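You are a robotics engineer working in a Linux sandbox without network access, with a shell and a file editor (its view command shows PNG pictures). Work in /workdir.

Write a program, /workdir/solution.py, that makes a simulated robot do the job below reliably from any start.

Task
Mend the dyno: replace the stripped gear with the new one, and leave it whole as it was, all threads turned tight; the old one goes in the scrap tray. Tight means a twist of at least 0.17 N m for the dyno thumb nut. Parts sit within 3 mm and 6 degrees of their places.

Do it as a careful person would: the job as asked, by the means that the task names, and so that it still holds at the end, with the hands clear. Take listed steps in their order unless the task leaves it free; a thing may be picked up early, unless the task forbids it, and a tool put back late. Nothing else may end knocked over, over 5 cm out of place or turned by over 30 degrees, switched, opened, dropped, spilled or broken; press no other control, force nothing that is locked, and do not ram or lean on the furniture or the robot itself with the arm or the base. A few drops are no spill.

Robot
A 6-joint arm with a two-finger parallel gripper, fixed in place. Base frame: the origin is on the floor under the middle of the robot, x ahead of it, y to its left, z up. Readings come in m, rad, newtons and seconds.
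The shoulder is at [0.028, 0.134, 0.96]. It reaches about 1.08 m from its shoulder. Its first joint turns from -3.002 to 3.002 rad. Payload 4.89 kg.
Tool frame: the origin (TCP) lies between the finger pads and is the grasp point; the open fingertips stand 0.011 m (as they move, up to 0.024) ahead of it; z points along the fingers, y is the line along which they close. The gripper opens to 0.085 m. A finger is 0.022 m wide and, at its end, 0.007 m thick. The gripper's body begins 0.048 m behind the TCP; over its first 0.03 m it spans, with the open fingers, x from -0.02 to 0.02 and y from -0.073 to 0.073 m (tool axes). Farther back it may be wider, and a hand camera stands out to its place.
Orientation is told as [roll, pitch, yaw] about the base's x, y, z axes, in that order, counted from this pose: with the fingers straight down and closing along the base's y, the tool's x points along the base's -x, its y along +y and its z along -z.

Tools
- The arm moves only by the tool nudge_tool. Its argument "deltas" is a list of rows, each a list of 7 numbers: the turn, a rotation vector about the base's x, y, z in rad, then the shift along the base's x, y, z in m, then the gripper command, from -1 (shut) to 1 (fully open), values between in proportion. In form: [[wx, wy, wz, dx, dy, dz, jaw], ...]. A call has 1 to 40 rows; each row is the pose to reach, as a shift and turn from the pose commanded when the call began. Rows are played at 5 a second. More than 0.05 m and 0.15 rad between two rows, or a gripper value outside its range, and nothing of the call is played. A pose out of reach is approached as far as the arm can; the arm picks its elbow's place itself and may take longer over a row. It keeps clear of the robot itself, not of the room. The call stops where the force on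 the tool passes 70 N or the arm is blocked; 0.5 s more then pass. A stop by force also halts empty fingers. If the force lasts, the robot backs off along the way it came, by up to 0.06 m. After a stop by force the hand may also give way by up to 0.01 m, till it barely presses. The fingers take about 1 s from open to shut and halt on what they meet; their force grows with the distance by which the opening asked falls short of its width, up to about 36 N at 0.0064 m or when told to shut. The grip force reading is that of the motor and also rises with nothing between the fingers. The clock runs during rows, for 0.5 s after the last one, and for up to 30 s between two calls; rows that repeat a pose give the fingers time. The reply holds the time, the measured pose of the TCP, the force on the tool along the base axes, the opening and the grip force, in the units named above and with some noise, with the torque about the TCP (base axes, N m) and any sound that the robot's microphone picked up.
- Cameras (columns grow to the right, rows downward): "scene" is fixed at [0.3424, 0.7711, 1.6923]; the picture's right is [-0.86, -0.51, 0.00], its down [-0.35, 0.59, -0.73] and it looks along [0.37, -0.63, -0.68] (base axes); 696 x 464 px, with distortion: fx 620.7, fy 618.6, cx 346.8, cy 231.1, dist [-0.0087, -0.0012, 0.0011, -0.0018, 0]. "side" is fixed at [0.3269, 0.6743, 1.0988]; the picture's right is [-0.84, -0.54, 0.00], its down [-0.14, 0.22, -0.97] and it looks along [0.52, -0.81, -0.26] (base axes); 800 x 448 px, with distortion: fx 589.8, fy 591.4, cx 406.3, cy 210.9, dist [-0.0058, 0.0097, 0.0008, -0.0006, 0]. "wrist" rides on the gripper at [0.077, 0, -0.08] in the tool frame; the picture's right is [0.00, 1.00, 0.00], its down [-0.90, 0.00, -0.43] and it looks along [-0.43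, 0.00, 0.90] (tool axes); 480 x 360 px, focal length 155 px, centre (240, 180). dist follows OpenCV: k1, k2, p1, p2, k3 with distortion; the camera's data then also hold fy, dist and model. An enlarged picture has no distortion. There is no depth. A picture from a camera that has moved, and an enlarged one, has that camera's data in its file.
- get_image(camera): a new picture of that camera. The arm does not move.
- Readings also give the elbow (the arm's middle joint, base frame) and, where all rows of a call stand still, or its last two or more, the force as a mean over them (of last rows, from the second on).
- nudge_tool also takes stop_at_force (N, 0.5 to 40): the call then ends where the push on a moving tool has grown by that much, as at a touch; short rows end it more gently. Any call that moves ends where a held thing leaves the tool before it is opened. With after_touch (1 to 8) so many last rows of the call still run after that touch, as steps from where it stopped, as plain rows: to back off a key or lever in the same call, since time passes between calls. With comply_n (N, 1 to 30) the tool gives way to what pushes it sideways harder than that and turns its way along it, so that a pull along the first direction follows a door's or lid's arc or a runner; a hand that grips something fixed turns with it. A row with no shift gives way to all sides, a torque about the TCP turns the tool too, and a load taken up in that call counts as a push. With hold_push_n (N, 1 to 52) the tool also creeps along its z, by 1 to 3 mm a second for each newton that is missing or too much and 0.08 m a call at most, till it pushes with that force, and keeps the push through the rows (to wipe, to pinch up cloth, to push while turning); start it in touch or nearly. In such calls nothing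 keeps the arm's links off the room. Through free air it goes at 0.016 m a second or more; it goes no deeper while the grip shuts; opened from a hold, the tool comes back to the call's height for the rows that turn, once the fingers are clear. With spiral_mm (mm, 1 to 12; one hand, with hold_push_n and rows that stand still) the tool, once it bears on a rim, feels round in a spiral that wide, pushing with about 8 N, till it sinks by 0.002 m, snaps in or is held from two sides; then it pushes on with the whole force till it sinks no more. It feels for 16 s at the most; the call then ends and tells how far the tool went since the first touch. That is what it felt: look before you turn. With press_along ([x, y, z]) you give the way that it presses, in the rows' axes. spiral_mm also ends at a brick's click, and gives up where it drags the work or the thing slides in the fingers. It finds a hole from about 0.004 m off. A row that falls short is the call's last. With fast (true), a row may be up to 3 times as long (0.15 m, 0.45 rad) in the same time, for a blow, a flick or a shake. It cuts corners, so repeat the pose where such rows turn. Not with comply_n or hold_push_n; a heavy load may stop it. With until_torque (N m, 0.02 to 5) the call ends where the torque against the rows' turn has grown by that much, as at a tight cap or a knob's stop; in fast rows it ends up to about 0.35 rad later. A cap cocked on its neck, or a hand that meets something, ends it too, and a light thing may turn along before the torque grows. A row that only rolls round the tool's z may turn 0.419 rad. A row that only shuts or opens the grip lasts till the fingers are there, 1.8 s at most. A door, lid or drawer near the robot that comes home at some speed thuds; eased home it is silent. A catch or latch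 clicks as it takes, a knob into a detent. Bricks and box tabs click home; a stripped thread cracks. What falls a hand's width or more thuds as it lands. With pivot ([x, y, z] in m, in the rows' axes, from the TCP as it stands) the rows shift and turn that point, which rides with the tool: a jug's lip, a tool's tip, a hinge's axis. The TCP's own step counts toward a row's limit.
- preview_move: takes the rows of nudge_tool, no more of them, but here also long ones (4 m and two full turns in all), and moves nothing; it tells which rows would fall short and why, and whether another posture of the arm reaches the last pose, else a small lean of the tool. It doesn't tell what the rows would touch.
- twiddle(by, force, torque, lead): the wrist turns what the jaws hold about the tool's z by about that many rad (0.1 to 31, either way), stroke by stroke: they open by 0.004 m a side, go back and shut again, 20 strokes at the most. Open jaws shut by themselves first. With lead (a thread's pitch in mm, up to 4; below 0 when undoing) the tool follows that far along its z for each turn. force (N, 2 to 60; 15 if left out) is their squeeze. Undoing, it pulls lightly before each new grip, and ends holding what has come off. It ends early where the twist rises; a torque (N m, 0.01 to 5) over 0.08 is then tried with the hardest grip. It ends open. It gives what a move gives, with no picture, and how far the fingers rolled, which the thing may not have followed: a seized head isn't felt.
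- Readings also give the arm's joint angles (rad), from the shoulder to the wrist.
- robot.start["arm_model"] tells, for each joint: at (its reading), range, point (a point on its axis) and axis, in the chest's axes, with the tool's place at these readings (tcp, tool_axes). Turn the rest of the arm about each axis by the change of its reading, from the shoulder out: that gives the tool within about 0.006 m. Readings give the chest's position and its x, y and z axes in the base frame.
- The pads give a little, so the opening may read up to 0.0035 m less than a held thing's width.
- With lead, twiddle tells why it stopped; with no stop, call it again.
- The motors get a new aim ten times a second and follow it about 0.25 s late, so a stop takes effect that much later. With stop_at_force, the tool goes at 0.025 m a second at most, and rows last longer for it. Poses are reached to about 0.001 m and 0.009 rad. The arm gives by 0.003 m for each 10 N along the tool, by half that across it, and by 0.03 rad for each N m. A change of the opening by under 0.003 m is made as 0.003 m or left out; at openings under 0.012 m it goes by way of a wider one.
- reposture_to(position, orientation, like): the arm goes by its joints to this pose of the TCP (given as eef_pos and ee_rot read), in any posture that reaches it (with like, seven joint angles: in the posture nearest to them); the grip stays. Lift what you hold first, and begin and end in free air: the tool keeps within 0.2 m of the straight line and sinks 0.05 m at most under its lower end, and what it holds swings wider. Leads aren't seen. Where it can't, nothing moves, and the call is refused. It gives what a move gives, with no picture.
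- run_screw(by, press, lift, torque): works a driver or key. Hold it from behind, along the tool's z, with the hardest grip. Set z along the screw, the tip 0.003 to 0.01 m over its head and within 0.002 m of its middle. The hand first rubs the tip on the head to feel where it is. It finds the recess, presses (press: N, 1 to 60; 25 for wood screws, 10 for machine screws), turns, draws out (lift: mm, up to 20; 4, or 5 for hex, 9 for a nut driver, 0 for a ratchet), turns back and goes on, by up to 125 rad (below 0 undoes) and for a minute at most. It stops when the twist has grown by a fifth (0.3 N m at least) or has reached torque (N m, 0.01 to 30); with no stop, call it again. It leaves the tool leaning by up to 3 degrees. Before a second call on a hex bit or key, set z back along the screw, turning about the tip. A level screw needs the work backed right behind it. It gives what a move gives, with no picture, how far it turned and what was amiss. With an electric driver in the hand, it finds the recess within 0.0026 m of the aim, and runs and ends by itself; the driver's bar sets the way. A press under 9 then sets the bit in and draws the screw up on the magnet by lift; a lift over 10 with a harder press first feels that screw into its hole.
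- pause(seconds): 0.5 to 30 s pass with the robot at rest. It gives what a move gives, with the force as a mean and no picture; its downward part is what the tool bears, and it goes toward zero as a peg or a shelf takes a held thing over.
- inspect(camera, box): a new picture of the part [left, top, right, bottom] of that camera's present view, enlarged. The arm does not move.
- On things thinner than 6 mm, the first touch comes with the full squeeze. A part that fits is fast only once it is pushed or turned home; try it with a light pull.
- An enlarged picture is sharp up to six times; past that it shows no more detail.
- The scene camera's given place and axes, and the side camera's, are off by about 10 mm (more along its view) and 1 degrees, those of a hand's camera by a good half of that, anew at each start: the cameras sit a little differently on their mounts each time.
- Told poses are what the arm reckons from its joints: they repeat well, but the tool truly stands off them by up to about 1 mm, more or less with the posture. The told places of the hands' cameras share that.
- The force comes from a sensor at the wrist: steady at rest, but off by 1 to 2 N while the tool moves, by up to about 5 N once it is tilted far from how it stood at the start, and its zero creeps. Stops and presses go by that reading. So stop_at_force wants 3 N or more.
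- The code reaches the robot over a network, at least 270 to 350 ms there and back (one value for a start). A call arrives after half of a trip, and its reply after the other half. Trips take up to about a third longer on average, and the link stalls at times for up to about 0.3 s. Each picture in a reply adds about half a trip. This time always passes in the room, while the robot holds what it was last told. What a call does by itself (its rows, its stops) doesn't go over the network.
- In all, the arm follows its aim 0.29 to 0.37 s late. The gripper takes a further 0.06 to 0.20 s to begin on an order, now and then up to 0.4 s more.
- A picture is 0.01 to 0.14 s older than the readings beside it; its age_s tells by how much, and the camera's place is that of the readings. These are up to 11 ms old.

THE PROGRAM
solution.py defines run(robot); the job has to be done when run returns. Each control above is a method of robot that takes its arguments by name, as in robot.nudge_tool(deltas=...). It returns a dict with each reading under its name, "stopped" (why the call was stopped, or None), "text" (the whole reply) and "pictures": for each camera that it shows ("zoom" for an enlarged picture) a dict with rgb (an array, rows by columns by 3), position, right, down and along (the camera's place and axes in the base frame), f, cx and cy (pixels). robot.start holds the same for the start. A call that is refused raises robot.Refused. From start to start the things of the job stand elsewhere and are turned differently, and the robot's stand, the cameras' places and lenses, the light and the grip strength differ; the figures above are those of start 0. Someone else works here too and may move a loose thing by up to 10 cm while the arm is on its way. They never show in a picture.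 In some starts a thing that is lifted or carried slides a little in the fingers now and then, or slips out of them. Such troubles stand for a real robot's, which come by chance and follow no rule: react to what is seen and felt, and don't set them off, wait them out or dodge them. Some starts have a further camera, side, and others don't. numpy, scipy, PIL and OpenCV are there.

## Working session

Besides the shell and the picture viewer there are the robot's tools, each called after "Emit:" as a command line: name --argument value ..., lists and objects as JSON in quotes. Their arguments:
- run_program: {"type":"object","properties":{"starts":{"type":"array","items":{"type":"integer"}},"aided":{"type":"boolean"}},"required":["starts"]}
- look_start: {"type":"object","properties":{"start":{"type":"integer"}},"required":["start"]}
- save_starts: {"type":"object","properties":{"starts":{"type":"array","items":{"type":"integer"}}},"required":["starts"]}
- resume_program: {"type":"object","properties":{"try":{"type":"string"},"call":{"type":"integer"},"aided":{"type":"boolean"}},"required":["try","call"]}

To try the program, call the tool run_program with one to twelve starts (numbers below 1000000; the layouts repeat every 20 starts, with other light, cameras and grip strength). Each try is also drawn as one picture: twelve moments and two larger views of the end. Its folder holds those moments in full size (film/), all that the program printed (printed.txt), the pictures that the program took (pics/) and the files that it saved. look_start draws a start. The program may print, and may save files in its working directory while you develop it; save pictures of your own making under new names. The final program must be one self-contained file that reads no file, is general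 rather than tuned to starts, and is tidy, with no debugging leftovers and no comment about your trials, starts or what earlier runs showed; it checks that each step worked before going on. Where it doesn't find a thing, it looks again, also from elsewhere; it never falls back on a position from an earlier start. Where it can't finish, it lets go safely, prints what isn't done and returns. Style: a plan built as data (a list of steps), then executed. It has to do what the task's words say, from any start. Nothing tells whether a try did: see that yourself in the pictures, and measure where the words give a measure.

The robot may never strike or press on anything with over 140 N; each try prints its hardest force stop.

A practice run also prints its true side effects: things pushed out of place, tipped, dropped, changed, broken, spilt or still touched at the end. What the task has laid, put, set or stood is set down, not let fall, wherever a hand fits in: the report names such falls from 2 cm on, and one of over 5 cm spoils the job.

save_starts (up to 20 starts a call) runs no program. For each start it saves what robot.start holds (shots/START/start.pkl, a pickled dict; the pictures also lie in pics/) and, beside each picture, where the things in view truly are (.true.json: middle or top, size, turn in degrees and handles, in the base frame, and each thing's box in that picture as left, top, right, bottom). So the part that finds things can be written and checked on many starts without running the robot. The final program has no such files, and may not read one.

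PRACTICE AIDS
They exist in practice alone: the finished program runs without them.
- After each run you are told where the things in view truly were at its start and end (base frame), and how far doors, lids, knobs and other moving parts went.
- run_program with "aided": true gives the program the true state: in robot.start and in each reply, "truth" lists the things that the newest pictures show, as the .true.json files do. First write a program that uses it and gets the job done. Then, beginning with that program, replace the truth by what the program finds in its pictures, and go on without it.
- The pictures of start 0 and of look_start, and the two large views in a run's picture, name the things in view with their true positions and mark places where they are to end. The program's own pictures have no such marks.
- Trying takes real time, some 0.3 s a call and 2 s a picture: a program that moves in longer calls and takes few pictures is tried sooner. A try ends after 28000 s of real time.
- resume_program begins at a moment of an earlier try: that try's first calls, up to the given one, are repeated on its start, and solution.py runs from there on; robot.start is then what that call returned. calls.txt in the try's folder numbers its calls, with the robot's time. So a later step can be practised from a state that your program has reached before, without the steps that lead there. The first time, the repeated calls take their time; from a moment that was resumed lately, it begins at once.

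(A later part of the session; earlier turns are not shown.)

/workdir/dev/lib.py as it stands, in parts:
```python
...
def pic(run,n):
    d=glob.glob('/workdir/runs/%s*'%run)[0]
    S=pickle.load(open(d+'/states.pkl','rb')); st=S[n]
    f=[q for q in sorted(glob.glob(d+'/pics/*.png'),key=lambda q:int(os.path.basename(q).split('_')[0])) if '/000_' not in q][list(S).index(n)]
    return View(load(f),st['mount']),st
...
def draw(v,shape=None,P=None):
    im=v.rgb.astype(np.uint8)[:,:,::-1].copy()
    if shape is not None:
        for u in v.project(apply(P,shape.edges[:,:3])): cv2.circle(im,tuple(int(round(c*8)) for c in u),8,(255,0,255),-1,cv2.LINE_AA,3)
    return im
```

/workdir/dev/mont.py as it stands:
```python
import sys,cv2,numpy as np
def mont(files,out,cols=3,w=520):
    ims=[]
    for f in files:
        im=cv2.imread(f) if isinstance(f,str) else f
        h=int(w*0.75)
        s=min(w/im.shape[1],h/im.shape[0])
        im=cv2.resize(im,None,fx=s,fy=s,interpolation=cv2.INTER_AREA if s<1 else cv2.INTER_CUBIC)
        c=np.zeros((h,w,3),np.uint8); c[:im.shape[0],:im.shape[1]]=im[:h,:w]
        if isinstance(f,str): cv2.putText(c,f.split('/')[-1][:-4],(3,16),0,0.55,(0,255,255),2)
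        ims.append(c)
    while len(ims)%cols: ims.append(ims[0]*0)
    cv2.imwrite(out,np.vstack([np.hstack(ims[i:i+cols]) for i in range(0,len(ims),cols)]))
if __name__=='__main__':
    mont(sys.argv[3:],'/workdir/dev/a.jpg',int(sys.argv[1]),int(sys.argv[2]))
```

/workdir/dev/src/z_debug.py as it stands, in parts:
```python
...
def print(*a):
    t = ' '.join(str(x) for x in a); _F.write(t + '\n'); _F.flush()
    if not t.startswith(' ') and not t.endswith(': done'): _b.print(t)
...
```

```bash
cd /workdir && cat dev/src/d_job.py
```

```text
# ---------------------------------------------------------------- the job

# Hand poses about the dyno: away from the robot, along the dyno, over the table, yaw.
MEASURING_POSES = [(-0.01, 0, 0.15, 0), (-0.02, 0.04, 0.19, QUARTER / 2), (0, 0.06, 0.17, QUARTER),
                   (-0.04, 0, 0.22, 0), (-0.02, -0.04, 0.19, -QUARTER / 2), (0, -0.06, 0.17, -QUARTER)]
LOOKOUTS = [(-0.04, 0, 0.26, 0), (-0.04, 0.2, 0.26, 0), (-0.04, -0.2, 0.26, 0),
            (0.02, 0.1, OVERVIEW, 0), (0.02, -0.1, OVERVIEW, 0)]
SURVEY_STEP = 0.004
SURVEY_GRID = level_grid(np.zeros(3), 0.42, SURVEY_STEP)


class Job:
    def __init__(self, robot):
        self.robot = robot
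        self.hand = Hand(robot)
        self.dyno = None        # its frame, on the table
        self.bench = None       # the same, turned so that x points away from the robot
        self.bare = None        # where the latest survey showed free mat
        self.mounted = {FIRST_NUT, SECOND_NUT, BEARING_BRIDGE, BRASS_FLYWHEEL, STRIPPED_GEAR}
        self.screwed = {FIRST_NUT, SECOND_NUT}
        self.loose = {}         # part: where it was last seen
        self.carried = None     # the part in the fingers,
        self.hold = None        # and its pose in the hand's frame

    # ---- places

    @property
    def table(self):
        return self.dyno[2, 3]

    def set_dyno(self, frame):
        self.dyno = frame
        self.bench = max((frame @ pose([0, 0, 0], turn) for turn in (QUARTER, -QUARTER)),
                         key=lambda way: way[:2, 0] @ way[:2, 3])

    def on_bench(self, x, y, z, yaw=0.0):
        return self.bench @ pose([x, y, z], yaw)

    def local(self, points):
        return apply(np.linalg.inv(self.bench), points)

    def seat(self, part):
        """The part's pose on the dyno; a nut that is not screwed down rests on the thread's start."""
        unscrewed = part.shape is NUT and part not in self.screwed
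        return self.dyno @ pose([part.seat[0], 0, part.seat[1] + unscrewed * THREAD_TURNS * PITCH])

    def working_yaw(self, part):
        return heading(self.bench) + QUARTER * part.crosswise

    def working_pose(self, part):
        """The hand's pose when it holds the part on its seat."""
        return pose(place(self.seat(part)) + UP * part.shape.grip, self.working_yaw(part))

    def travel(self, target):
        self.hand.travel(target, self.table + TRAVEL)

    def rise(self):
        if self.hand.aim[2, 3] < self.table + TRAVEL - 0.002:
            self.hand.go(at_height(self.hand.aim, self.table + TRAVEL))

    def clearance(self, target, opening, part):
        """How far the hand at the target stays from the dyno, the card behind it and the loose parts."""
        world = apply(target, hand_outline(opening))
        x, y, z = self.local(world).T
        gaps = [np.max([abs(x) - 0.043, abs(y) - 0.095, z - 0.045], 0),
                np.max([abs(x) - 0.025, abs(y) - 0.078, z - 0.086], 0),
                0.069 + 0.32 * z - x]
        for other, seen in self.loose.items():
            if other is not part:
                x, y, z = apply(np.linalg.inv(seen), world).T
                beside = np.hypot(np.maximum(abs(x) - other.shape.reach, 0), y) - other.shape.radius
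                gaps.append(np.maximum(beside, z - other.shape.height))
        return np.min(gaps)

    def grasp_pose(self, part, seen):
        """The upright grasp of a loose part that leaves the hand room and needs the least turning."""
        facing = heading(self.bench)
        if part.shape.reach:
            turns = [wrap(heading(seen) + flip - facing) for flip in (0, np.pi)]
        else:
            turns = np.radians(np.arange(-90, 91, 15))
        turns = sorted(turns, key=lambda turn: abs(turn - QUARTER * part.crosswise))
        poses = [pose(place(seen) + UP * part.shape.grip, facing + turn) for turn in turns]
        return max(poses, key=lambda target: min(0.012, self.clearance(target, part.shape.opening, part)))

    def survey(self, lookout):
        self.hand.opening = FULL_OPENING
        self.travel(self.on_bench(*lookout))
        return bare_mat(self.hand.glance(), apply(self.bench, SURVEY_GRID))

    def free_spot(self, shape, wish):
        """A bare place near the wished one with room for the shape and the hand, if possible off the lane."""
        x, y, _ = np.moveaxis(SURVEY_GRID, -1, 0)
        clear_of_dyno = (x <= 0) & (np.hypot(x, np.maximum(abs(y) - 0.077, 0)) > 0.094)
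        wished = self.local(apply(self.dyno, [wish[0], 0, 0])) - [wish[1], 0, 0]
        cost = (np.linalg.norm(SURVEY_GRID - wished, axis=-1)
                + 3 * np.maximum(shape.radius + 0.03 - abs(x + LANE), 0))
        if self.carried is None:
            self.bare = self.survey(LOOKOUTS[0])
        for lookout in LOOKOUTS[1:]:
            room = cv2.distanceTransform(np.pad(self.bare, 1).astype(np.uint8), cv2.DIST_L2, 5)[1:-1, 1:-1]
            room = cv2.erode(room * SURVEY_STEP, np.ones((1, 2 * round(shape.reach / SURVEY_STEP) + 1), np.uint8))
            fit = clear_of_dyno & (room > shape.radius + 0.02)
            if fit.any():
                return pose(apply(self.bench, SURVEY_GRID[fit][cost[fit].argmin()]), heading(self.dyno))
            if self.carried is None:
                self.bare |= self.survey(lookout)
        raise Trouble("there is no free place on the mat")

    # ---- getting to know the dyno

    def find_dyno(self):
        hand = self.hand
        nut_height = FIRST_NUT.seat[1] + NUT.height
        level = BENCH_HEIGHT + OVERVIEW
        area = np.array([0.7, 0.1, BENCH_HEIGHT + nut_height])
        for vantage in (None, (0.5, 0.1), (0.6, 0.35), (0.6, -0.15)):
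            if vantage:
                hand.travel(pose([*vantage, level]), level)
            pictures = [self.robot.get_image(camera=name)["pictures"][name] for name in ("scene", "wrist")]
            pairs = [pair for picture in pictures for pair in nut_pairs(View(picture), area, 0.6)]
            for _, a, b in sorted(pairs, key=lambda pair: -pair[0])[:3]:
                middle = (a + b) / 2
                hand.travel(pose([middle[0] - 0.05, middle[1], level]), level)
                view = hand.look(pose(middle), 0.1, 0.14, 0)
                for _, a, b in nut_pairs(view, middle, 0.15)[:2]:
                    (a, first), (b, second) = nut_top(view, a), nut_top(view, b)
                    scale = 2 * STUD / max(apart(a, b), 1e-3)
                    if min(first, second) > 0.35 and abs(scale - 1) < 0.2:
                        middle = view.position + ((a + b) / 2 - view.position) * scale
                        self.set_dyno(pose(middle - UP * nut_height, np.arctan2(*(a - b)[1::-1])))
                        return
        raise Trouble("the dyno is not to be seen")

    def feel_table(self):
        hand = self.hand
        spot = self.free_spot(NUT, (0, 0.1))
        hand.opening = 0.0
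        self.travel(pose(place(spot) + UP * (FINGERTIP + 0.018), heading(self.bench)))
        touched = hand.feel_down(self.table + FINGERTIP - 0.018)
        height = hand.height - FINGERTIP
        self.rise()
        if not touched or height > self.table + 0.014:
            raise Trouble("the table is not where it was seen")
        self.set_dyno(at_height(self.dyno, height))

    def measure_dyno(self):
        self.hand.opening = FULL_OPENING
        views = []
        for viewpoint in MEASURING_POSES:
            self.travel(self.on_bench(*viewpoint))
            views.append(self.hand.look(self.dyno, 0.095, 0.04, 0.075))
        frame, self.hand.mount = calibrate(views, self.dyno)
        self.set_dyno(arrow_first(views, frame, BEARING_BRIDGE.seat[1] + BRIDGE.height))
        LOG("dyno", self.dyno, self.hand.mount * 1e3)

    # ---- finding parts

    def close_up(self, shape, frame, margin):
        return self.hand.look(frame, shape.radius + shape.reach + margin, shape.radius + margin, shape.height)

    def make_out(self, shape, rough):
        """The pose of the shape if it lies upright about there, else None."""
        view = self.close_up(shape, rough, 0.016)
        for _, nearer in likely_places(view, shape, place(rough), shape.radius + shape.reach + 0.02)[:1]:
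            if shape.reach:
                rough = arrow_first([view], nearer, shape.height)
            else:
                rough = nearer
        seen, score = fit_edges(view, shape, rough, (0.012, 0.003, 0, 0, 0, 0.04) if shape.reach else (0.009, 0.009, 0, 0, 0, 0))
        LOG("locate", shape.colour, seen, score)
        return seen if score > shape.sure else None

    def is_seated(self, part):
        shape, seat = part.shape, self.seat(part)
        self.hand.opening = 0.06
        self.travel(pose([*seat[:2, 3], self.table + TRAVEL + 0.01], heading(self.bench)))
        seen, score = fit_edges(self.close_up(shape, seat, 0.008), shape, seat,
                                (0.003, 0.003, 0, 0, 0, 0.01 * bool(shape.reach)))
        LOG("seated", part.name, (place(seen) - place(seat)) * 1e3, score)
        return score > 0.8 * shape.sure and apart(place(seen), place(seat)) < 0.002

    def vantages(self, near):
        """Take the hand to one place for looking after the other, the first of them over the given point."""
        self.hand.opening = FULL_OPENING
        lookouts = list(LOOKOUTS)
        if near is not None:
            x, y, _ = self.local(near)
            lookouts.insert(0, (min(x, 0), y, 0.18, 0))
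        for lookout in lookouts:
            self.travel(self.on_bench(*lookout))
            yield np.array([*self.hand.aim[:2, 3], self.table])

    def is_another(self, part, seen):
        others = {**{other: self.seat(other) for other in self.mounted}, **self.loose}
        return any(other is not part and other.shape is part.shape
                   and apart(place(there), place(seen)) < (0.07 if other in self.mounted else 0.02)
                   for other, there in others.items())

    def locate(self, part):
        """Find a loose part on the mat, ending with the hand over it."""
        shape = part.shape
        near = place(self.loose[part]) if part in self.loose else None
        for centre in self.vantages(near):
            places = likely_places(self.hand.glance(), shape, centre, 0.42)
            for rough in [rough for _, rough in places if not self.is_another(part, rough)][:2]:
                seen = self.make_out(shape, rough)
                if seen is not None:
                    self.loose[part] = seen
                    self.hand.opening = max(shape.opening, 0.06)
                    self.travel(shifted(self.grasp_pose(part, seen), UP * 0.06))
                    seen = self.make_out(shape, seen)
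                    if seen is None:
                        raise Trouble(f"the {part.name} is no longer where it was")
                    self.loose[part] = seen
                    return seen
        raise Trouble(f"the {part.name} is not to be seen")

    def find_tray(self):
        for centre in self.vantages(None):
            for rough in trays(self.hand.glance(), centre, 0.5):
                x, y, _ = self.local(place(rough))
                self.travel(self.on_bench(min(x + 0.04, 0.02), y, 0.24))
                view = self.hand.look(rough, 0.11, 0.11, TRAY_SIZE[2])
                for seen in trays(view, place(rough), 0.13):
                    return seen, view
        raise Trouble("the scrap tray is not to be seen")

    # ---- taking parts

    def holds(self, shape):
        return abs(self.hand.width - shape.width) < 0.003

    def grasp(self, part, target, seen):
        hand = self.hand
        hand.opening = part.shape.opening
        hand.go(shifted(target, UP * 0.03))
        hand.go(target, step=0.003, stop_at_force=6)
        hand.fingers(0.0)
        self.carried = part
        if not self.holds(part.shape):
            raise Trouble("the fingers missed it")
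        self.hold = np.linalg.inv(hand.actual) @ seen
        self.hold[1, 3] = 0

    def see_hold(self, depth=0.0):
        """See how the part sits in the fingers; depth bounds how far it may have slid up or down."""
        shape = self.carried.shape
        expected = self.hand.actual @ (self.hold if shape.reach else pose(place(self.hold)))
        view = self.close_up(shape, expected, 0.006)
        seen, score = fit_edges(view, shape, expected, (0.009, 0.0012, depth, 0, 0, 0.012 * bool(shape.reach)))
        LOG("hold", self.carried.name, seen, score, np.linalg.inv(self.hand.actual) @ seen, score)
        if score < 0.7 * shape.sure:
            raise Trouble("it has shifted in the fingers")
        self.hold = np.linalg.inv(self.hand.actual) @ seen

    def unscrew(self, nut):
        hand = self.hand
        target = self.working_pose(nut)
        for turns in range(THREAD_TURNS + 4):
            hand.go(shifted(target, UP * PITCH * min(turns, THREAD_TURNS)), step=0.005, stop_at_force=8)
            if "come off" in hand.twiddle(by=-2 * np.pi, lead=-1000 * PITCH, force=30):
                self.screwed.discard(nut)
                self.carried, self.hold = nut, pose([0, 0, -NUT.grip])
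                hand.go(at_height(target, hand.height))
                return
        raise Trouble("the nut does not come off")

    def fetch(self, part):
        """Take hold of the part, on the dyno or on the mat."""
        hand = self.hand
        if part not in self.mounted:
            seen = self.locate(part)
            self.grasp(part, self.grasp_pose(part, seen), seen)
            self.see_hold()
            return
        hand.opening = part.shape.opening
        self.travel(at_height(self.working_pose(part), self.table + TRAVEL))
        if part in self.screwed:
            self.unscrew(part)
        else:
            self.grasp(part, self.working_pose(part), self.seat(part))
            hand.go(at_height(hand.aim, self.table + part.tip - 0.003 + part.shape.grip), step=0.004, stop_at_force=20)
        self.mounted.discard(part)

    # ---- carrying and putting down

    def placing_pose(self, goal, yaw):
        """The hand's pose that brings the carried part to the goal; yaw counts for round parts."""
        if self.carried.shape.reach:
            yaw = heading(goal) - heading(self.hold)
        target = pose([0, 0, 0], yaw)
        target[:3, 3] = place(goal) - apply(target, place(self.hold))
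        return target

    def carry(self, target):
        """Take the held part to the target by the lane before the dyno, high only over the dyno itself."""
        part = self.carried
        low = self.table + CRUISE - self.hold[2, 3]
        swing = part.shape.reach * abs(np.sin(np.clip(wrap(heading(target) - heading(self.hand.aim)), -QUARTER, QUARTER)))

        def way_out(end):
            x, y, _ = self.local(place(end))
            by_dyno = x > 0.015 - LANE and abs(y) < 0.125
            over = at_height(end, self.table + part.tip + 0.01 - self.hold[2, 3] if by_dyno else low)
            gate = shifted(over, self.bench[:3, 0] * min(0, -LANE - swing - x))
            return [over, gate, at_height(gate, low)]

        out, back = way_out(self.hand.aim), way_out(target)
        if apart(place(out[-1]), place(back[-1])) < 0.03:
            out[-1] = back[-1] = at_height(out[-1], max(out[1][2, 3], back[1][2, 3]))
        self.hand.go(*out, *back[::-1], target)
        if not self.holds(part.shape):
            raise Trouble("it slipped out of the fingers")

    def release(self):
        part, self.carried = self.carried, None
        self.loose[part] = self.hand.actual @ self.hold
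        self.hand.fingers(part.shape.opening)
        self.rise()

    def lay_on(self, goal):
        hand = self.hand
        target = self.placing_pose(goal, self.working_yaw(self.carried))
        self.carry(shifted(target, UP * 0.03))
        hand.move(shifted(target, UP * 0.008), step=0.005, stop_at_force=5)
        touched = hand.reply["stopped"] or hand.feel_down(target[2, 3] - 0.012)
        LOG("laid", (hand.height - target[2, 3]) * 1e3)
        if not touched or hand.height > target[2, 3] + 0.007:
            self.bare &= np.linalg.norm(SURVEY_GRID - self.local(place(goal)), axis=-1) > 0.08
            raise Trouble("it did not come down as expected")
        self.release()

    def set_aside(self, part):
        if part in self.mounted:
            spot = self.free_spot(part.shape, part.aside)
            self.fetch(part)
            self.lay_on(spot)
        else:
            self.locate(part)

    def is_scrapped(self, part, tray, view):
        floor = place(tray) + UP * TRAY_FLOOR
        inside = apply(tray, level_grid(UP * 0.01, 0.045, 0.001))
        share = (tint(view.sample(inside), part.shape.colour) > 0.5).mean()
        LOG("scrapped", tray, share)
        return share > 0.1

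    def scrap(self, part):
        tray, view = self.find_tray()
        if part in self.mounted or not self.is_scrapped(part, tray, view):
            self.fetch(part)
            self.lay_on(shifted(tray, UP * TRAY_FLOOR))
            if not self.is_scrapped(part, *self.find_tray()):
                raise Trouble("it does not lie in the tray")

    def fit(self, part):
        """Put the part on its pin or studs."""
        if part in self.mounted:
            return
        hand, goal, yaw = self.hand, self.seat(part), self.working_yaw(part)
        self.fetch(part)
        tip = self.table + part.tip - goal[2, 3]
        self.carry(shifted(self.placing_pose(goal, yaw), UP * (tip + 0.006)))
        for attempt in range(4):
            hand.feel_down(self.placing_pose(goal, yaw)[2, 3] - 0.008)
            self.see_hold(0.005)
            error = place(hand.actual @ self.hold) - place(goal)
            LOG("gap", error[2] * 1e3, error * 1e3)
            if error[2] < 0.0035:
                break
            if np.hypot(*error[:2]) > 0.0015 and attempt < 2:
                hand.go(shifted(hand.aim, UP * 0.005), shifted(hand.aim, UP * 0.004 - error * [1, 1, 0]))
                continue
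            hand.spiral()
            error = place(hand.actual @ self.hold) - place(goal)
            LOG("spiral", error * 1e3)
            if error[2] < 0.0035:
                break
        else:
            raise Trouble("it does not go onto its seat")
        self.release()
        if not self.is_seated(part):
            raise Trouble("it does not sit in its place")
        self.mounted.add(part)
        del self.loose[part]

    def tighten(self, nut):
        hand = self.hand
        self.screwed.add(nut)
        target = self.working_pose(nut)
        hand.opening = NUT.opening
        self.travel(at_height(target, self.table + TRAVEL))
        for turns in range(THREAD_TURNS + 3):
            hand.go(shifted(target, UP * PITCH * max(THREAD_TURNS - turns - 1, 0)), step=0.005, stop_at_force=8)
            if "twist" in hand.twiddle(by=2 * np.pi, lead=1000 * PITCH, torque=0.3, force=15):
                break
        hand.go(target, step=0.005)
        free = hand.reply["torque"][2]
        hand.fingers(0.0)
        twists, twist = [], 0.0
        while len(twists) < 16 and twist < 1.6 * TIGHT:
            hand.go(hand.aim @ pose([0, 0, 0], -0.02))
            twists.append(hand.reply["torque"][2] - free)
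            if len(twists) >= 3:
                twist = max(twist, np.median(twists[-3:]))
        LOG("twist", twist, np.array(twists), turns)
        hand.fingers(NUT.opening)
        self.rise()
        if twist < 1.2 * TIGHT:
            raise Trouble("the nut is not tight")
        if not self.is_seated(nut):
            raise Trouble("the nut is not down on the bridge")

    def withdraw(self):
        self.hand.opening = FULL_OPENING
        self.travel(self.on_bench(-0.12, 0, 0.28))

    def recover(self):
        """After trouble: empty the hand safely, and see whether a lost part fell onto its seat."""
        part = self.carried
        if part and self.holds(part.shape) and part not in self.mounted:
            self.lay_on(self.free_spot(part.shape, part.aside))
        elif part:
            self.release()
            self.mounted.discard(part)
            x, y, _ = self.local(place(self.loose[part]))
            if abs(x) < 0.06 and abs(y) < 0.1 and self.is_seated(part):
                self.mounted.add(part)
                del self.loose[part]
        elif self.dyno is not None:
            self.rise()
```

```bash
cd /workdir && cat dev/src/e_plan.py dev/src/z_debug.py dev/build.sh dev/lib.py dev/sum.py
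```

```text
PLAN = [
    ("find the dyno", Job.find_dyno),
    ("feel the table's height", Job.feel_table),
    ("measure the dyno", Job.measure_dyno),
    ("take off the first nut", Job.set_aside, FIRST_NUT),
    ("take off the second nut", Job.set_aside, SECOND_NUT),
    ("take off the bridge", Job.set_aside, BEARING_BRIDGE),
    ("take off the flywheel", Job.set_aside, BRASS_FLYWHEEL),
    ("put the stripped gear in the scrap tray", Job.scrap, STRIPPED_GEAR),
    ("fit the new gear", Job.fit, SPARE_GEAR),
    ("fit the flywheel", Job.fit, BRASS_FLYWHEEL),
    ("fit the bridge", Job.fit, BEARING_BRIDGE),
    ("put on the first nut", Job.fit, FIRST_NUT),
    ("tighten the first nut", Job.tighten, FIRST_NUT),
    ("put on the second nut", Job.fit, SECOND_NUT),
    ("tighten the second nut", Job.tighten, SECOND_NUT),
    ("take the hand away", Job.withdraw),
]


def carry_out(job, title, action, *arguments):
    """Do one step of the plan, trying again after trouble; tells whether it is done."""
    for attempt in range(ATTEMPTS):
        try:
            if attempt:
                job.recover()
            action(job, *arguments)
        except (Trouble, job.robot.Refused) as trouble:
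            print(f"{title}: {trouble}")
            LOG("trouble")
        else:
            print(f"{title}: done")
            return True
    return False


def run(robot):
    job = Job(robot)
    for index, step in enumerate(PLAN):
        if not carry_out(job, *step):
            print("Not done: " + "; ".join(title for title, *_ in PLAN[index:]))
            return
    print("The dyno is mended.")


# ======== practice only
import pickle as _pk, builtins as _b
_F = open('dbg.txt', 'w')
def print(*a):
    t = ' '.join(str(x) for x in a); _F.write(t + '\n'); _F.flush()
    if not t.startswith(' ') and not t.endswith(': done'): _b.print(t)
np.set_printoptions(precision=2, suppress=True, linewidth=200)
_S = {"truth": None, "n": 0, "robot": None, "job": None}
_NAMES = {"nut": "thumb nut", "red": "thumb nut", "blue": "bridge", "brass": "flywheel", "white": "new gear", "brown": "stripped", "bridge": "bridge", "flywheel": "flywheel", "stripped": "stripped", "new": "new gear"}
def _fmt(x):
    if isinstance(x, np.ndarray) and x.shape == (4, 4):
        return "<%.1f %.1f %.1f|%.3f %.3f %.3f>" % (*(x[:3, 3] * 1e3), *Rotation.from_matrix(x[:3, :3]).as_euler("xyz"))
    if isinstance(x, (float, np.floating)): return "%.3f" % x
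    return str(x)
def _truth(key=None):
    for t in _S["truth"] or []:
        if (key is None or key in t["name"]) and "foot_top_z" in t and "centre" in t:
            print("        T", t["name"], t["centre"], t["yaw"], t.get("tilt"), t.get("foot_top_z"))
def LOG(tag, *a):
    print("    #%d" % _S["n"], tag, *[_fmt(x) for x in a])
    if tag == "trouble" and _S["truth"] is not None:
        _S["robot"].get_image(camera="scene"); _truth(); print("        T hand", _fmt(_S["job"].hand.actual), _S["job"].hand.reply["time"])
    elif a and isinstance(a[0], str):
        for k, v in _NAMES.items():
            if k in a[0]: _truth(v)
class _Proxy:
    def __init__(s, robot): s._r = robot; s.start = robot.start; s.Refused = robot.Refused; s.calls = []
    def __getattr__(s, name):
        f = getattr(s._r, name)
        def call(**kw):
            _S["n"] += 1
            j = _S["job"]
            if j is not None and name in ("get_image", "inspect"):
                _S.setdefault("states", {})[_S["n"]] = dict(dyno=j.dyno, mount=j.hand.mount, actual=j.hand.actual, hold=j.hold, carried=j.carried and j.carried.name)
            r = f(**kw)
            if r.get("truth") is not None: _S["truth"] = r["truth"]
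            if "eef_pos" in r:
                d = kw.get("deltas")
                s.calls.append("%d %.0f %s %s %s -> p%s r%s F%s T%s w%.4f ff%.0f %s %s" % (_S["n"], r["time"], name[:3], "" if d is None else "%dx%s" % (len(d), np.round(np.array(d[-1]) * [1, 1, 1, 1e3, 1e3, 1e3, 1], 2)),
                    {k: v for k, v in kw.items() if k != "deltas"} or "", r["eef_pos"], r["ee_rot"], r["wrist_force"], r["torque"], r["gripper_width"], r["finger_force"], (r["stopped"] or "").replace("stopped in ", "").replace("the force on the tool changed by as much as was asked", "TOUCH").split(";")[0][:60],
                    " ".join(l for l in r["text"].split("\n") if l.startswith(("sound", "fingers rolled", "the tool went", "heard")))))
            else: s.calls.append("%d %s %s" % (_S["n"], name, kw))
            return r
        return call
_run, _init = run, Job.__init__
def _job_init(self, robot):
    _init(self, robot); _S["job"] = self
Job.__init__ = _job_init
def run(robot):
    p = _S["robot"] = _Proxy(robot)
    try: _run(p)
    finally:
        open("log.txt", "w").write("\n".join(p.calls))
        _pk.dump(_S.get("states"), open("states.pkl", "wb"))
#!/bin/sh
# build.sh [final]
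cd /workdir/dev/src
cat a_head.py b_vision.py > ../vis.py
if [ "$1" = final ]; then cat a_head.py b_vision.py c_hand.py d_job.py e_plan.py | grep -v '^ *LOG(' > ../../solution.py
else cat a_head.py b_vision.py c_hand.py d_job.py e_plan.py z_debug.py > ../../solution.py; fi
python3 -m py_compile ../../solution.py
import sys,pickle,glob,json,time,os
sys.path.insert(0,'/workdir/dev')
from vis import *
from mont import mont
np.set_printoptions(precision=2,suppress=True,linewidth=170)
def load(f):
    p=json.load(open(f[:-4]+'.json')); p['rgb']=cv2.imread(f)[:,:,::-1]; return p
def pic(run,n):
    d=glob.glob('/workdir/runs/%s*'%run)[0]
    S=pickle.load(open(d+'/states.pkl','rb')); st=S[n]
    f=[q for q in sorted(glob.glob(d+'/pics/*.png'),key=lambda q:int(os.path.basename(q).split('_')[0])) if '/000_' not in q][list(S).index(n)]
    return View(load(f),st['mount']),st
def fmt(x): return "<%.1f %.1f %.1f|%.3f %.3f %.3f>" % (*(x[:3, 3] * 1e3), *Rotation.from_matrix(x[:3, :3]).as_euler("xyz"))
def draw(v,shape=None,P=None):
    im=v.rgb.astype(np.uint8)[:,:,::-1].copy()
    if shape is not None:
        for u in v.project(apply(P,shape.edges[:,:3])): cv2.circle(im,tuple(int(round(c*8)) for c in u),8,(255,0,255),-1,cv2.LINE_AA,3)
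    return im
import sys,glob,re
for a in sys.argv[1:]:
  for d in sorted(glob.glob('/workdir/runs/%s*'%a)):
    L=open(d+'/dbg.txt').read().split('\n')
    out=[]
    for l in L:
        w=l.split()
        if not w or w[0]=='T' or l.endswith(': done'): continue
        if w[0][0]=='#':
            if w[1]=='hold':
                m=re.findall(r'<(.*?)\|(.*?)> (\S+)',l); p=[float(x) for x in m[1][0].split()]; r=[float(x) for x in m[1][1].split()]
                out.append('%s(%.1f,%.1f|%.2f)'%(w[2][:3],p[0],p[2],float(m[1][2])))
            elif w[1]=='locate': out.append('%s:%s%s'%(w[0][1:],w[2][:3],w[-1][1:4]))
            elif w[1]=='gap': out.append('gap%.0f'%float(w[2]))
            elif w[1]=='laid': out.append('laid%.1f'%float(w[2]))
            elif w[1]=='twist': out.append('twist %s/%s'%(w[2],w[-1]))
            elif w[1]=='seated': out.append('seat(%s|%s)'%(','.join('%.1f'%float(x) for x in re.findall(r'\[(.*?)\]',l)[0].split()[:2]),w[-1][:4]))
            elif w[1]=='scrapped': out.append('scr'+w[-1][:4])
            elif w[1] in('tray','trouble','dyno'): pass
            else: out.append(w[1])
        else: out.append('!!['+l[:70]+']')
    print(d.split('/')[-1],' '.join(out))
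```

```bash
cd /workdir && python3 dev/sum.py 017 && ls runs && ls runs/017_start3 runs/017_start3/pics | head -40; nproc; free -g
```

```text
017_start3 laid-0.9 !![take off the second nut: it slipped out of the fingers] 69:red.71 71:red.63 laid-0.4 laid0.2 laid0.1 scr0.47 116:whi.33 118:whi.34 new(-1.0,-33.1|0.22) new(-0.6,-33.4|0.11) !![fit the new gear: it has shifted in the fingers] laid19.3 !![fit the new gear: it did not come down as expected] laid0.0 137:whi.33 139:whi.33 new(-0.2,-32.9|0.21) new(-11.8,-27.7|0.10) !![fit the new gear: it has shifted in the fingers] laid0.1 155:whi.33 157:whi.33 new(-0.6,-32.0|0.21) new(1.6,-27.3|0.10) !![fit the new gear: it has shifted in the fingers] laid0.4 173:whi.33 175:whi.10 !![fit the new gear: the new gear is no longer where it was] 180:whi.35 182:whi.32 new(0.1,-32.9|0.20) new(0.0,-32.7|0.10) !![fit the new gear: it has shifted in the fingers] !![Not done: fit the new gear; fit the flywheel; fit the bridge; put on t]
017_start4 laid-0.6 laid-0.1 laid-0.6 laid0.3 laid-0.1 scr0.23 112:whi.34 114:whi.32 new(-0.0,-33.4|0.25) new(4.8,-38.3|0.12) gap-5 seat(0.5,-0.2|0.08) !![fit the new gear: it does not sit in its place] 129:whi.07 130:whi.09 133:whi.09 134:whi.10 137:whi.11 138:whi.08 141:whi.10 142:whi.22 144:whi.10 !![fit the new gear: the new gear is no longer where it was] 149:whi.17 151:whi.08 !![fit the new gear: the new gear is no longer where it was] 156:whi.06 157:whi.25 159:whi.07 !![fit the new gear: the new gear is no longer where it was] 164:whi.07 165:whi.05 168:whi.09 169:whi.09 172:whi.12 173:whi.08 176:whi.10 177:whi.10 180:whi.10 181:whi.08 184:whi.11 185:whi.10 !![fit the new gear: the new gear is not to be seen] 189:whi.06 190:whi.05 193:whi.09 194:whi.09 197:whi.12 198:whi.08 201:whi.09 202:whi.11 205:whi.09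 206:whi.09 209:whi.08 210:whi.10 !![fit the new gear: the new gear is not to be seen] !![Not done: fit the new gear; fit the flywheel; fit the bridge; put on t]
017_start5 laid-0.4 laid0.2 laid-0.4 laid-0.2 laid0.3 scr0.39 112:whi.35 114:whi.33 new(0.3,-33.0|0.25) new(7.5,-42.3|0.18) gap-9 seat(-0.3,-0.1|0.11) !![fit the new gear: it does not sit in its place] 129:whi.06 130:whi.10 133:whi.10 134:whi.10 137:whi.11 138:whi.07 141:whi.11 142:whi.22 144:whi.06 !![fit the new gear: the new gear is no longer where it was] 149:whi.12 150:whi.14 153:whi.10 154:whi.10 157:whi.11 158:whi.12 161:whi.10 162:whi.22 164:whi.09 !![fit the new gear: the new gear is no longer where it was] 169:whi.12 170:whi.12 173:whi.10 174:whi.25 176:whi.07 !![fit the new gear: the new gear is no longer where it was] 181:whi.10 182:whi.07 185:whi.10 186:whi.25 188:whi.07 !![fit the new gear: the new gear is no longer where it was] 193:whi.10 194:whi.21 196:whi.09 !![fit the new gear: the new gear is no longer where it was] !![Not done: fit the new gear; fit the flywheel; fit the bridge; put on t]
017_start7 laid0.2 laid0.3 laid-0.3 laid-0.0 laid0.2 scr0.32 112:whi.37 114:whi.35 new(-0.3,-32.5|0.26) new(2.9,-25.9|0.11) !![fit the new gear: it has shifted in the fingers] laid18.8 !![fit the new gear: it did not come down as expected] laid0.2 133:whi.34 135:whi.33 new(0.1,-32.6|0.25) new(6.0,-28.4|0.11) gap4 new(11.5,-32.0|0.17) gap6 new(9.8,-40.3|0.24) gap3 seat(2.9,-0.0|0.12) !![fit the new gear: it does not sit in its place] 156:whi.07 157:whi.24 159:whi.05 !![fit the new gear: the new gear is no longer where it was] 164:whi.20 166:whi.09 !![fit the new gear: the new gear is no longer where it was] 171:whi.11 172:whi.22 174:whi.11 !![fit the new gear: the new gear is no longer where it was] !![Not done: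 fit the new gear; fit the flywheel; fit the bridge; put on t]
002_start0
003_start0
004_start0
005_start0
006_start0
007_start0
008_start0
009_start0
010_start0
011_start0
012_start0
012_start1
012_start2
012_start3
012_start4
012_start5
012_start6
012_start7
012_start8
012_start9
013_start15
014_start0
014_start19
014_start2
014_start7
014_start9
015_start0
016_start1
016_start2
016_start3
016_start4
016_start5
016_start7
017_start3
017_start4
017_start5
017_start7
runs/017_start3:
calls.txt
dbg.txt
film
film.png
log.txt
pics
printed.txt
solution.py
states.pkl

runs/017_start3/pics:
000_scene.json
000_scene.png
000_side.json
000_side.png
000_wrist.json
000_wrist.png
001_scene.json
001_scene.png
002_wrist.json
002_wrist.png
005_zoom.json
005_zoom.png
007_wrist.json
007_wrist.png
014_zoom.json
014_zoom.png
017_zoom.json
017_zoom.png
019_zoom.json
019_zoom.png
022_zoom.json
022_zoom.png
024_zoom.json
024_zoom.png
027_zoom.json
027_zoom.png
029_wrist.json
029_wrist.png
2
               total        used        free      shared  buff/cache   available
Mem:               3           0           3           0           0           3
Swap:              0           0           0
```

```bash
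cd /workdir && grep -n "inspect\|get_image" runs/017_start3/log.txt | sed -n 20,60p; grep -n "#" runs/017_start3/dbg.txt | sed -n 15,50p | cut -c1-200
```

```text
99:99 inspect {'camera': 'wrist', 'box': [106, 4, 377, 207]}
111:111 get_image {'camera': 'wrist'}
113:113 inspect {'camera': 'wrist', 'box': [105, 4, 376, 207]}
115:115 get_image {'camera': 'wrist'}
116:116 inspect {'camera': 'wrist', 'box': [246, 75, 327, 136]}
118:118 inspect {'camera': 'wrist', 'box': [184, 135, 295, 219]}
122:122 inspect {'camera': 'wrist', 'box': [181, 164, 299, 253]}
125:125 inspect {'camera': 'wrist', 'box': [180, 164, 299, 253]}
126:126 get_image {'camera': 'scene'}
129:129 get_image {'camera': 'scene'}
136:136 get_image {'camera': 'wrist'}
137:137 inspect {'camera': 'wrist', 'box': [197, 123, 281, 186]}
139:139 inspect {'camera': 'wrist', 'box': [184, 136, 295, 219]}
143:143 inspect {'camera': 'wrist', 'box': [181, 165, 299, 254]}
146:146 inspect {'camera': 'wrist', 'box': [181, 165, 299, 254]}
147:147 get_image {'camera': 'scene'}
154:154 get_image {'camera': 'wrist'}
155:155 inspect {'camera': 'wrist', 'box': [197, 123, 282, 187]}
157:157 inspect {'camera': 'wrist', 'box': [184, 136, 295, 219]}
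161:161 inspect {'camera': 'wrist', 'box': [180, 165, 299, 254]}
164:164 inspect {'camera': 'wrist', 'box': [180, 165, 300, 254]}
165:165 get_image {'camera': 'scene'}
172:172 get_image {'camera': 'wrist'}
173:173 inspect {'camera': 'wrist', 'box': [198, 123, 282, 186]}
175:175 inspect {'camera': 'wrist', 'box': [184, 136, 295, 219]}
176:176 get_image {'camera': 'scene'}
179:179 get_image {'camera': 'wrist'}
180:180 inspect {'camera': 'wrist', 'box': [191, 155, 271, 215]}
182:182 inspect {'camera': 'wrist', 'box': [184, 136, 295, 219]}
186:186 inspect {'camera': 'wrist', 'box': [181, 165, 299, 254]}
189:189 inspect {'camera': 'wrist', 'box': [181, 165, 299, 254]}
190:190 get_image {'camera': 'scene'}
51:    #128 laid 19.301
53:    #128 trouble
63:    #132 laid 0.001
64:    #137 locate white <672.4 372.5 739.7|0.000 0.000 0.000> 0.332
66:    #139 locate white <672.5 372.6 739.7|0.000 0.000 0.000> 0.334
68:    #143 hold new gear <672.2 372.6 739.7|0.000 0.002 -0.002> 0.213 <-0.2 0.0 -32.9|-0.000 0.000 0.000> 0.213
70:    #146 hold new gear <803.9 159.3 788.0|-0.005 -0.002 -0.002> 0.099 <-11.8 0.8 -27.7|0.000 0.000 0.000> 0.099
73:    #146 trouble
83:    #150 laid 0.100
84:    #155 locate white <671.9 372.4 739.7|0.000 0.000 0.000> 0.336
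86:    #157 locate white <671.9 372.2 739.7|0.000 0.000 0.000> 0.332
88:    #161 hold new gear <671.6 372.3 739.7|-0.007 0.002 -0.002> 0.213 <-0.6 -0.0 -32.0|0.000 0.000 0.000> 0.213
90:    #164 hold new gear <817.6 158.2 787.8|-0.005 0.004 -0.002> 0.100 <1.6 -0.3 -27.3|0.000 0.000 -0.000> 0.100
93:    #164 trouble
103:    #168 laid 0.398
104:    #173 locate white <671.9 372.3 739.7|0.000 0.000 0.000> 0.338
106:    #175 locate white <724.0 365.4 739.7|0.000 0.000 0.000> 0.102
109:    #175 trouble
119:    #180 locate white <731.1 355.6 739.7|0.000 0.000 0.000> 0.351
121:    #182 locate white <731.2 355.3 739.7|0.000 0.000 0.000> 0.328
123:    #186 hold new gear <731.3 355.0 739.7|-0.002 -0.002 -0.002> 0.203 <0.1 -0.1 -32.9|0.000 0.000 0.000> 0.203
125:    #189 hold new gear <815.4 158.1 783.0|0.002 0.005 -0.002> 0.105 <0.0 -0.5 -32.7|0.000 0.000 0.000> 0.105
128:    #189 trouble
```

```bash
cd /workdir && cat > dev/g1.py <<'E'
from lib import *
ims=[]
for run,n in [('017_start3',118),('017_start3',122),('017_start3',125),('017_start3',189),('017_start4',121),('017_start4',125)]:
    try:
        v,st=pic(run,n); ims.append(draw(v))
    except Exception as e: print(run,n,e)
mont(ims,'dev/a.jpg',3,480)
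E
grep -n "inspect" runs/017_start4/log.txt | sed -n 10,20p; grep -n "inspect" runs/017_start5/log.txt | sed -n 10,20p;  grep -n "inspect" runs/017_start7/log.txt | sed -n 10,24p; python3 dev/g1.py
```

```text
112:112 inspect {'camera': 'wrist', 'box': [305, 43, 396, 111]}
114:114 inspect {'camera': 'wrist', 'box': [184, 136, 295, 219]}
118:118 inspect {'camera': 'wrist', 'box': [180, 165, 298, 254]}
121:121 inspect {'camera': 'wrist', 'box': [180, 165, 298, 254]}
125:125 inspect {'camera': 'wrist', 'box': [194, 141, 285, 209]}
129:129 inspect {'camera': 'wrist', 'box': [149, 143, 229, 203]}
130:130 inspect {'camera': 'wrist', 'box': [294, 188, 374, 248]}
133:133 inspect {'camera': 'wrist', 'box': [170, 146, 250, 206]}
134:134 inspect {'camera': 'wrist', 'box': [229, 146, 309, 206]}
137:137 inspect {'camera': 'wrist', 'box': [198, 180, 278, 240]}
138:138 inspect {'camera': 'wrist', 'box': [74, 145, 154, 205]}
112:112 inspect {'camera': 'wrist', 'box': [281, 118, 361, 178]}
114:114 inspect {'camera': 'wrist', 'box': [184, 135, 295, 219]}
118:118 inspect {'camera': 'wrist', 'box': [180, 165, 298, 253]}
121:121 inspect {'camera': 'wrist', 'box': [180, 165, 298, 253]}
125:125 inspect {'camera': 'wrist', 'box': [194, 141, 285, 209]}
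129:129 inspect {'camera': 'wrist', 'box': [148, 143, 228, 203]}
130:130 inspect {'camera': 'wrist', 'box': [274, 177, 354, 237]}
133:133 inspect {'camera': 'wrist', 'box': [170, 146, 250, 206]}
134:134 inspect {'camera': 'wrist', 'box': [263, 172, 343, 232]}
137:137 inspect {'camera': 'wrist', 'box': [180, 173, 260, 233]}
138:138 inspect {'camera': 'wrist', 'box': [73, 145, 153, 205]}
112:112 inspect {'camera': 'wrist', 'box': [142, 132, 222, 192]}
114:114 inspect {'camera': 'wrist', 'box': [184, 135, 296, 219]}
118:118 inspect {'camera': 'wrist', 'box': [181, 164, 300, 254]}
121:121 inspect {'camera': 'wrist', 'box': [181, 164, 300, 254]}
133:133 inspect {'camera': 'wrist', 'box': [198, 122, 282, 186]}
135:135 inspect {'camera': 'wrist', 'box': [185, 135, 296, 218]}
139:139 inspect {'camera': 'wrist', 'box': [181, 165, 300, 254]}
142:142 inspect {'camera': 'wrist', 'box': [180, 165, 299, 254]}
145:145 inspect {'camera': 'wrist', 'box': [180, 174, 299, 263]}
148:148 inspect {'camera': 'wrist', 'box': [183, 178, 298, 264]}
152:152 inspect {'camera': 'wrist', 'box': [193, 132, 286, 202]}
156:156 inspect {'camera': 'wrist', 'box': [146, 135, 227, 195]}
157:157 inspect {'camera': 'wrist', 'box': [232, 137, 312, 197]}
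159:159 inspect {'camera': 'wrist', 'box': [172, 112, 319, 222]}
164:164 inspect {'camera': 'wrist', 'box': [96, 107, 184, 174]}
```

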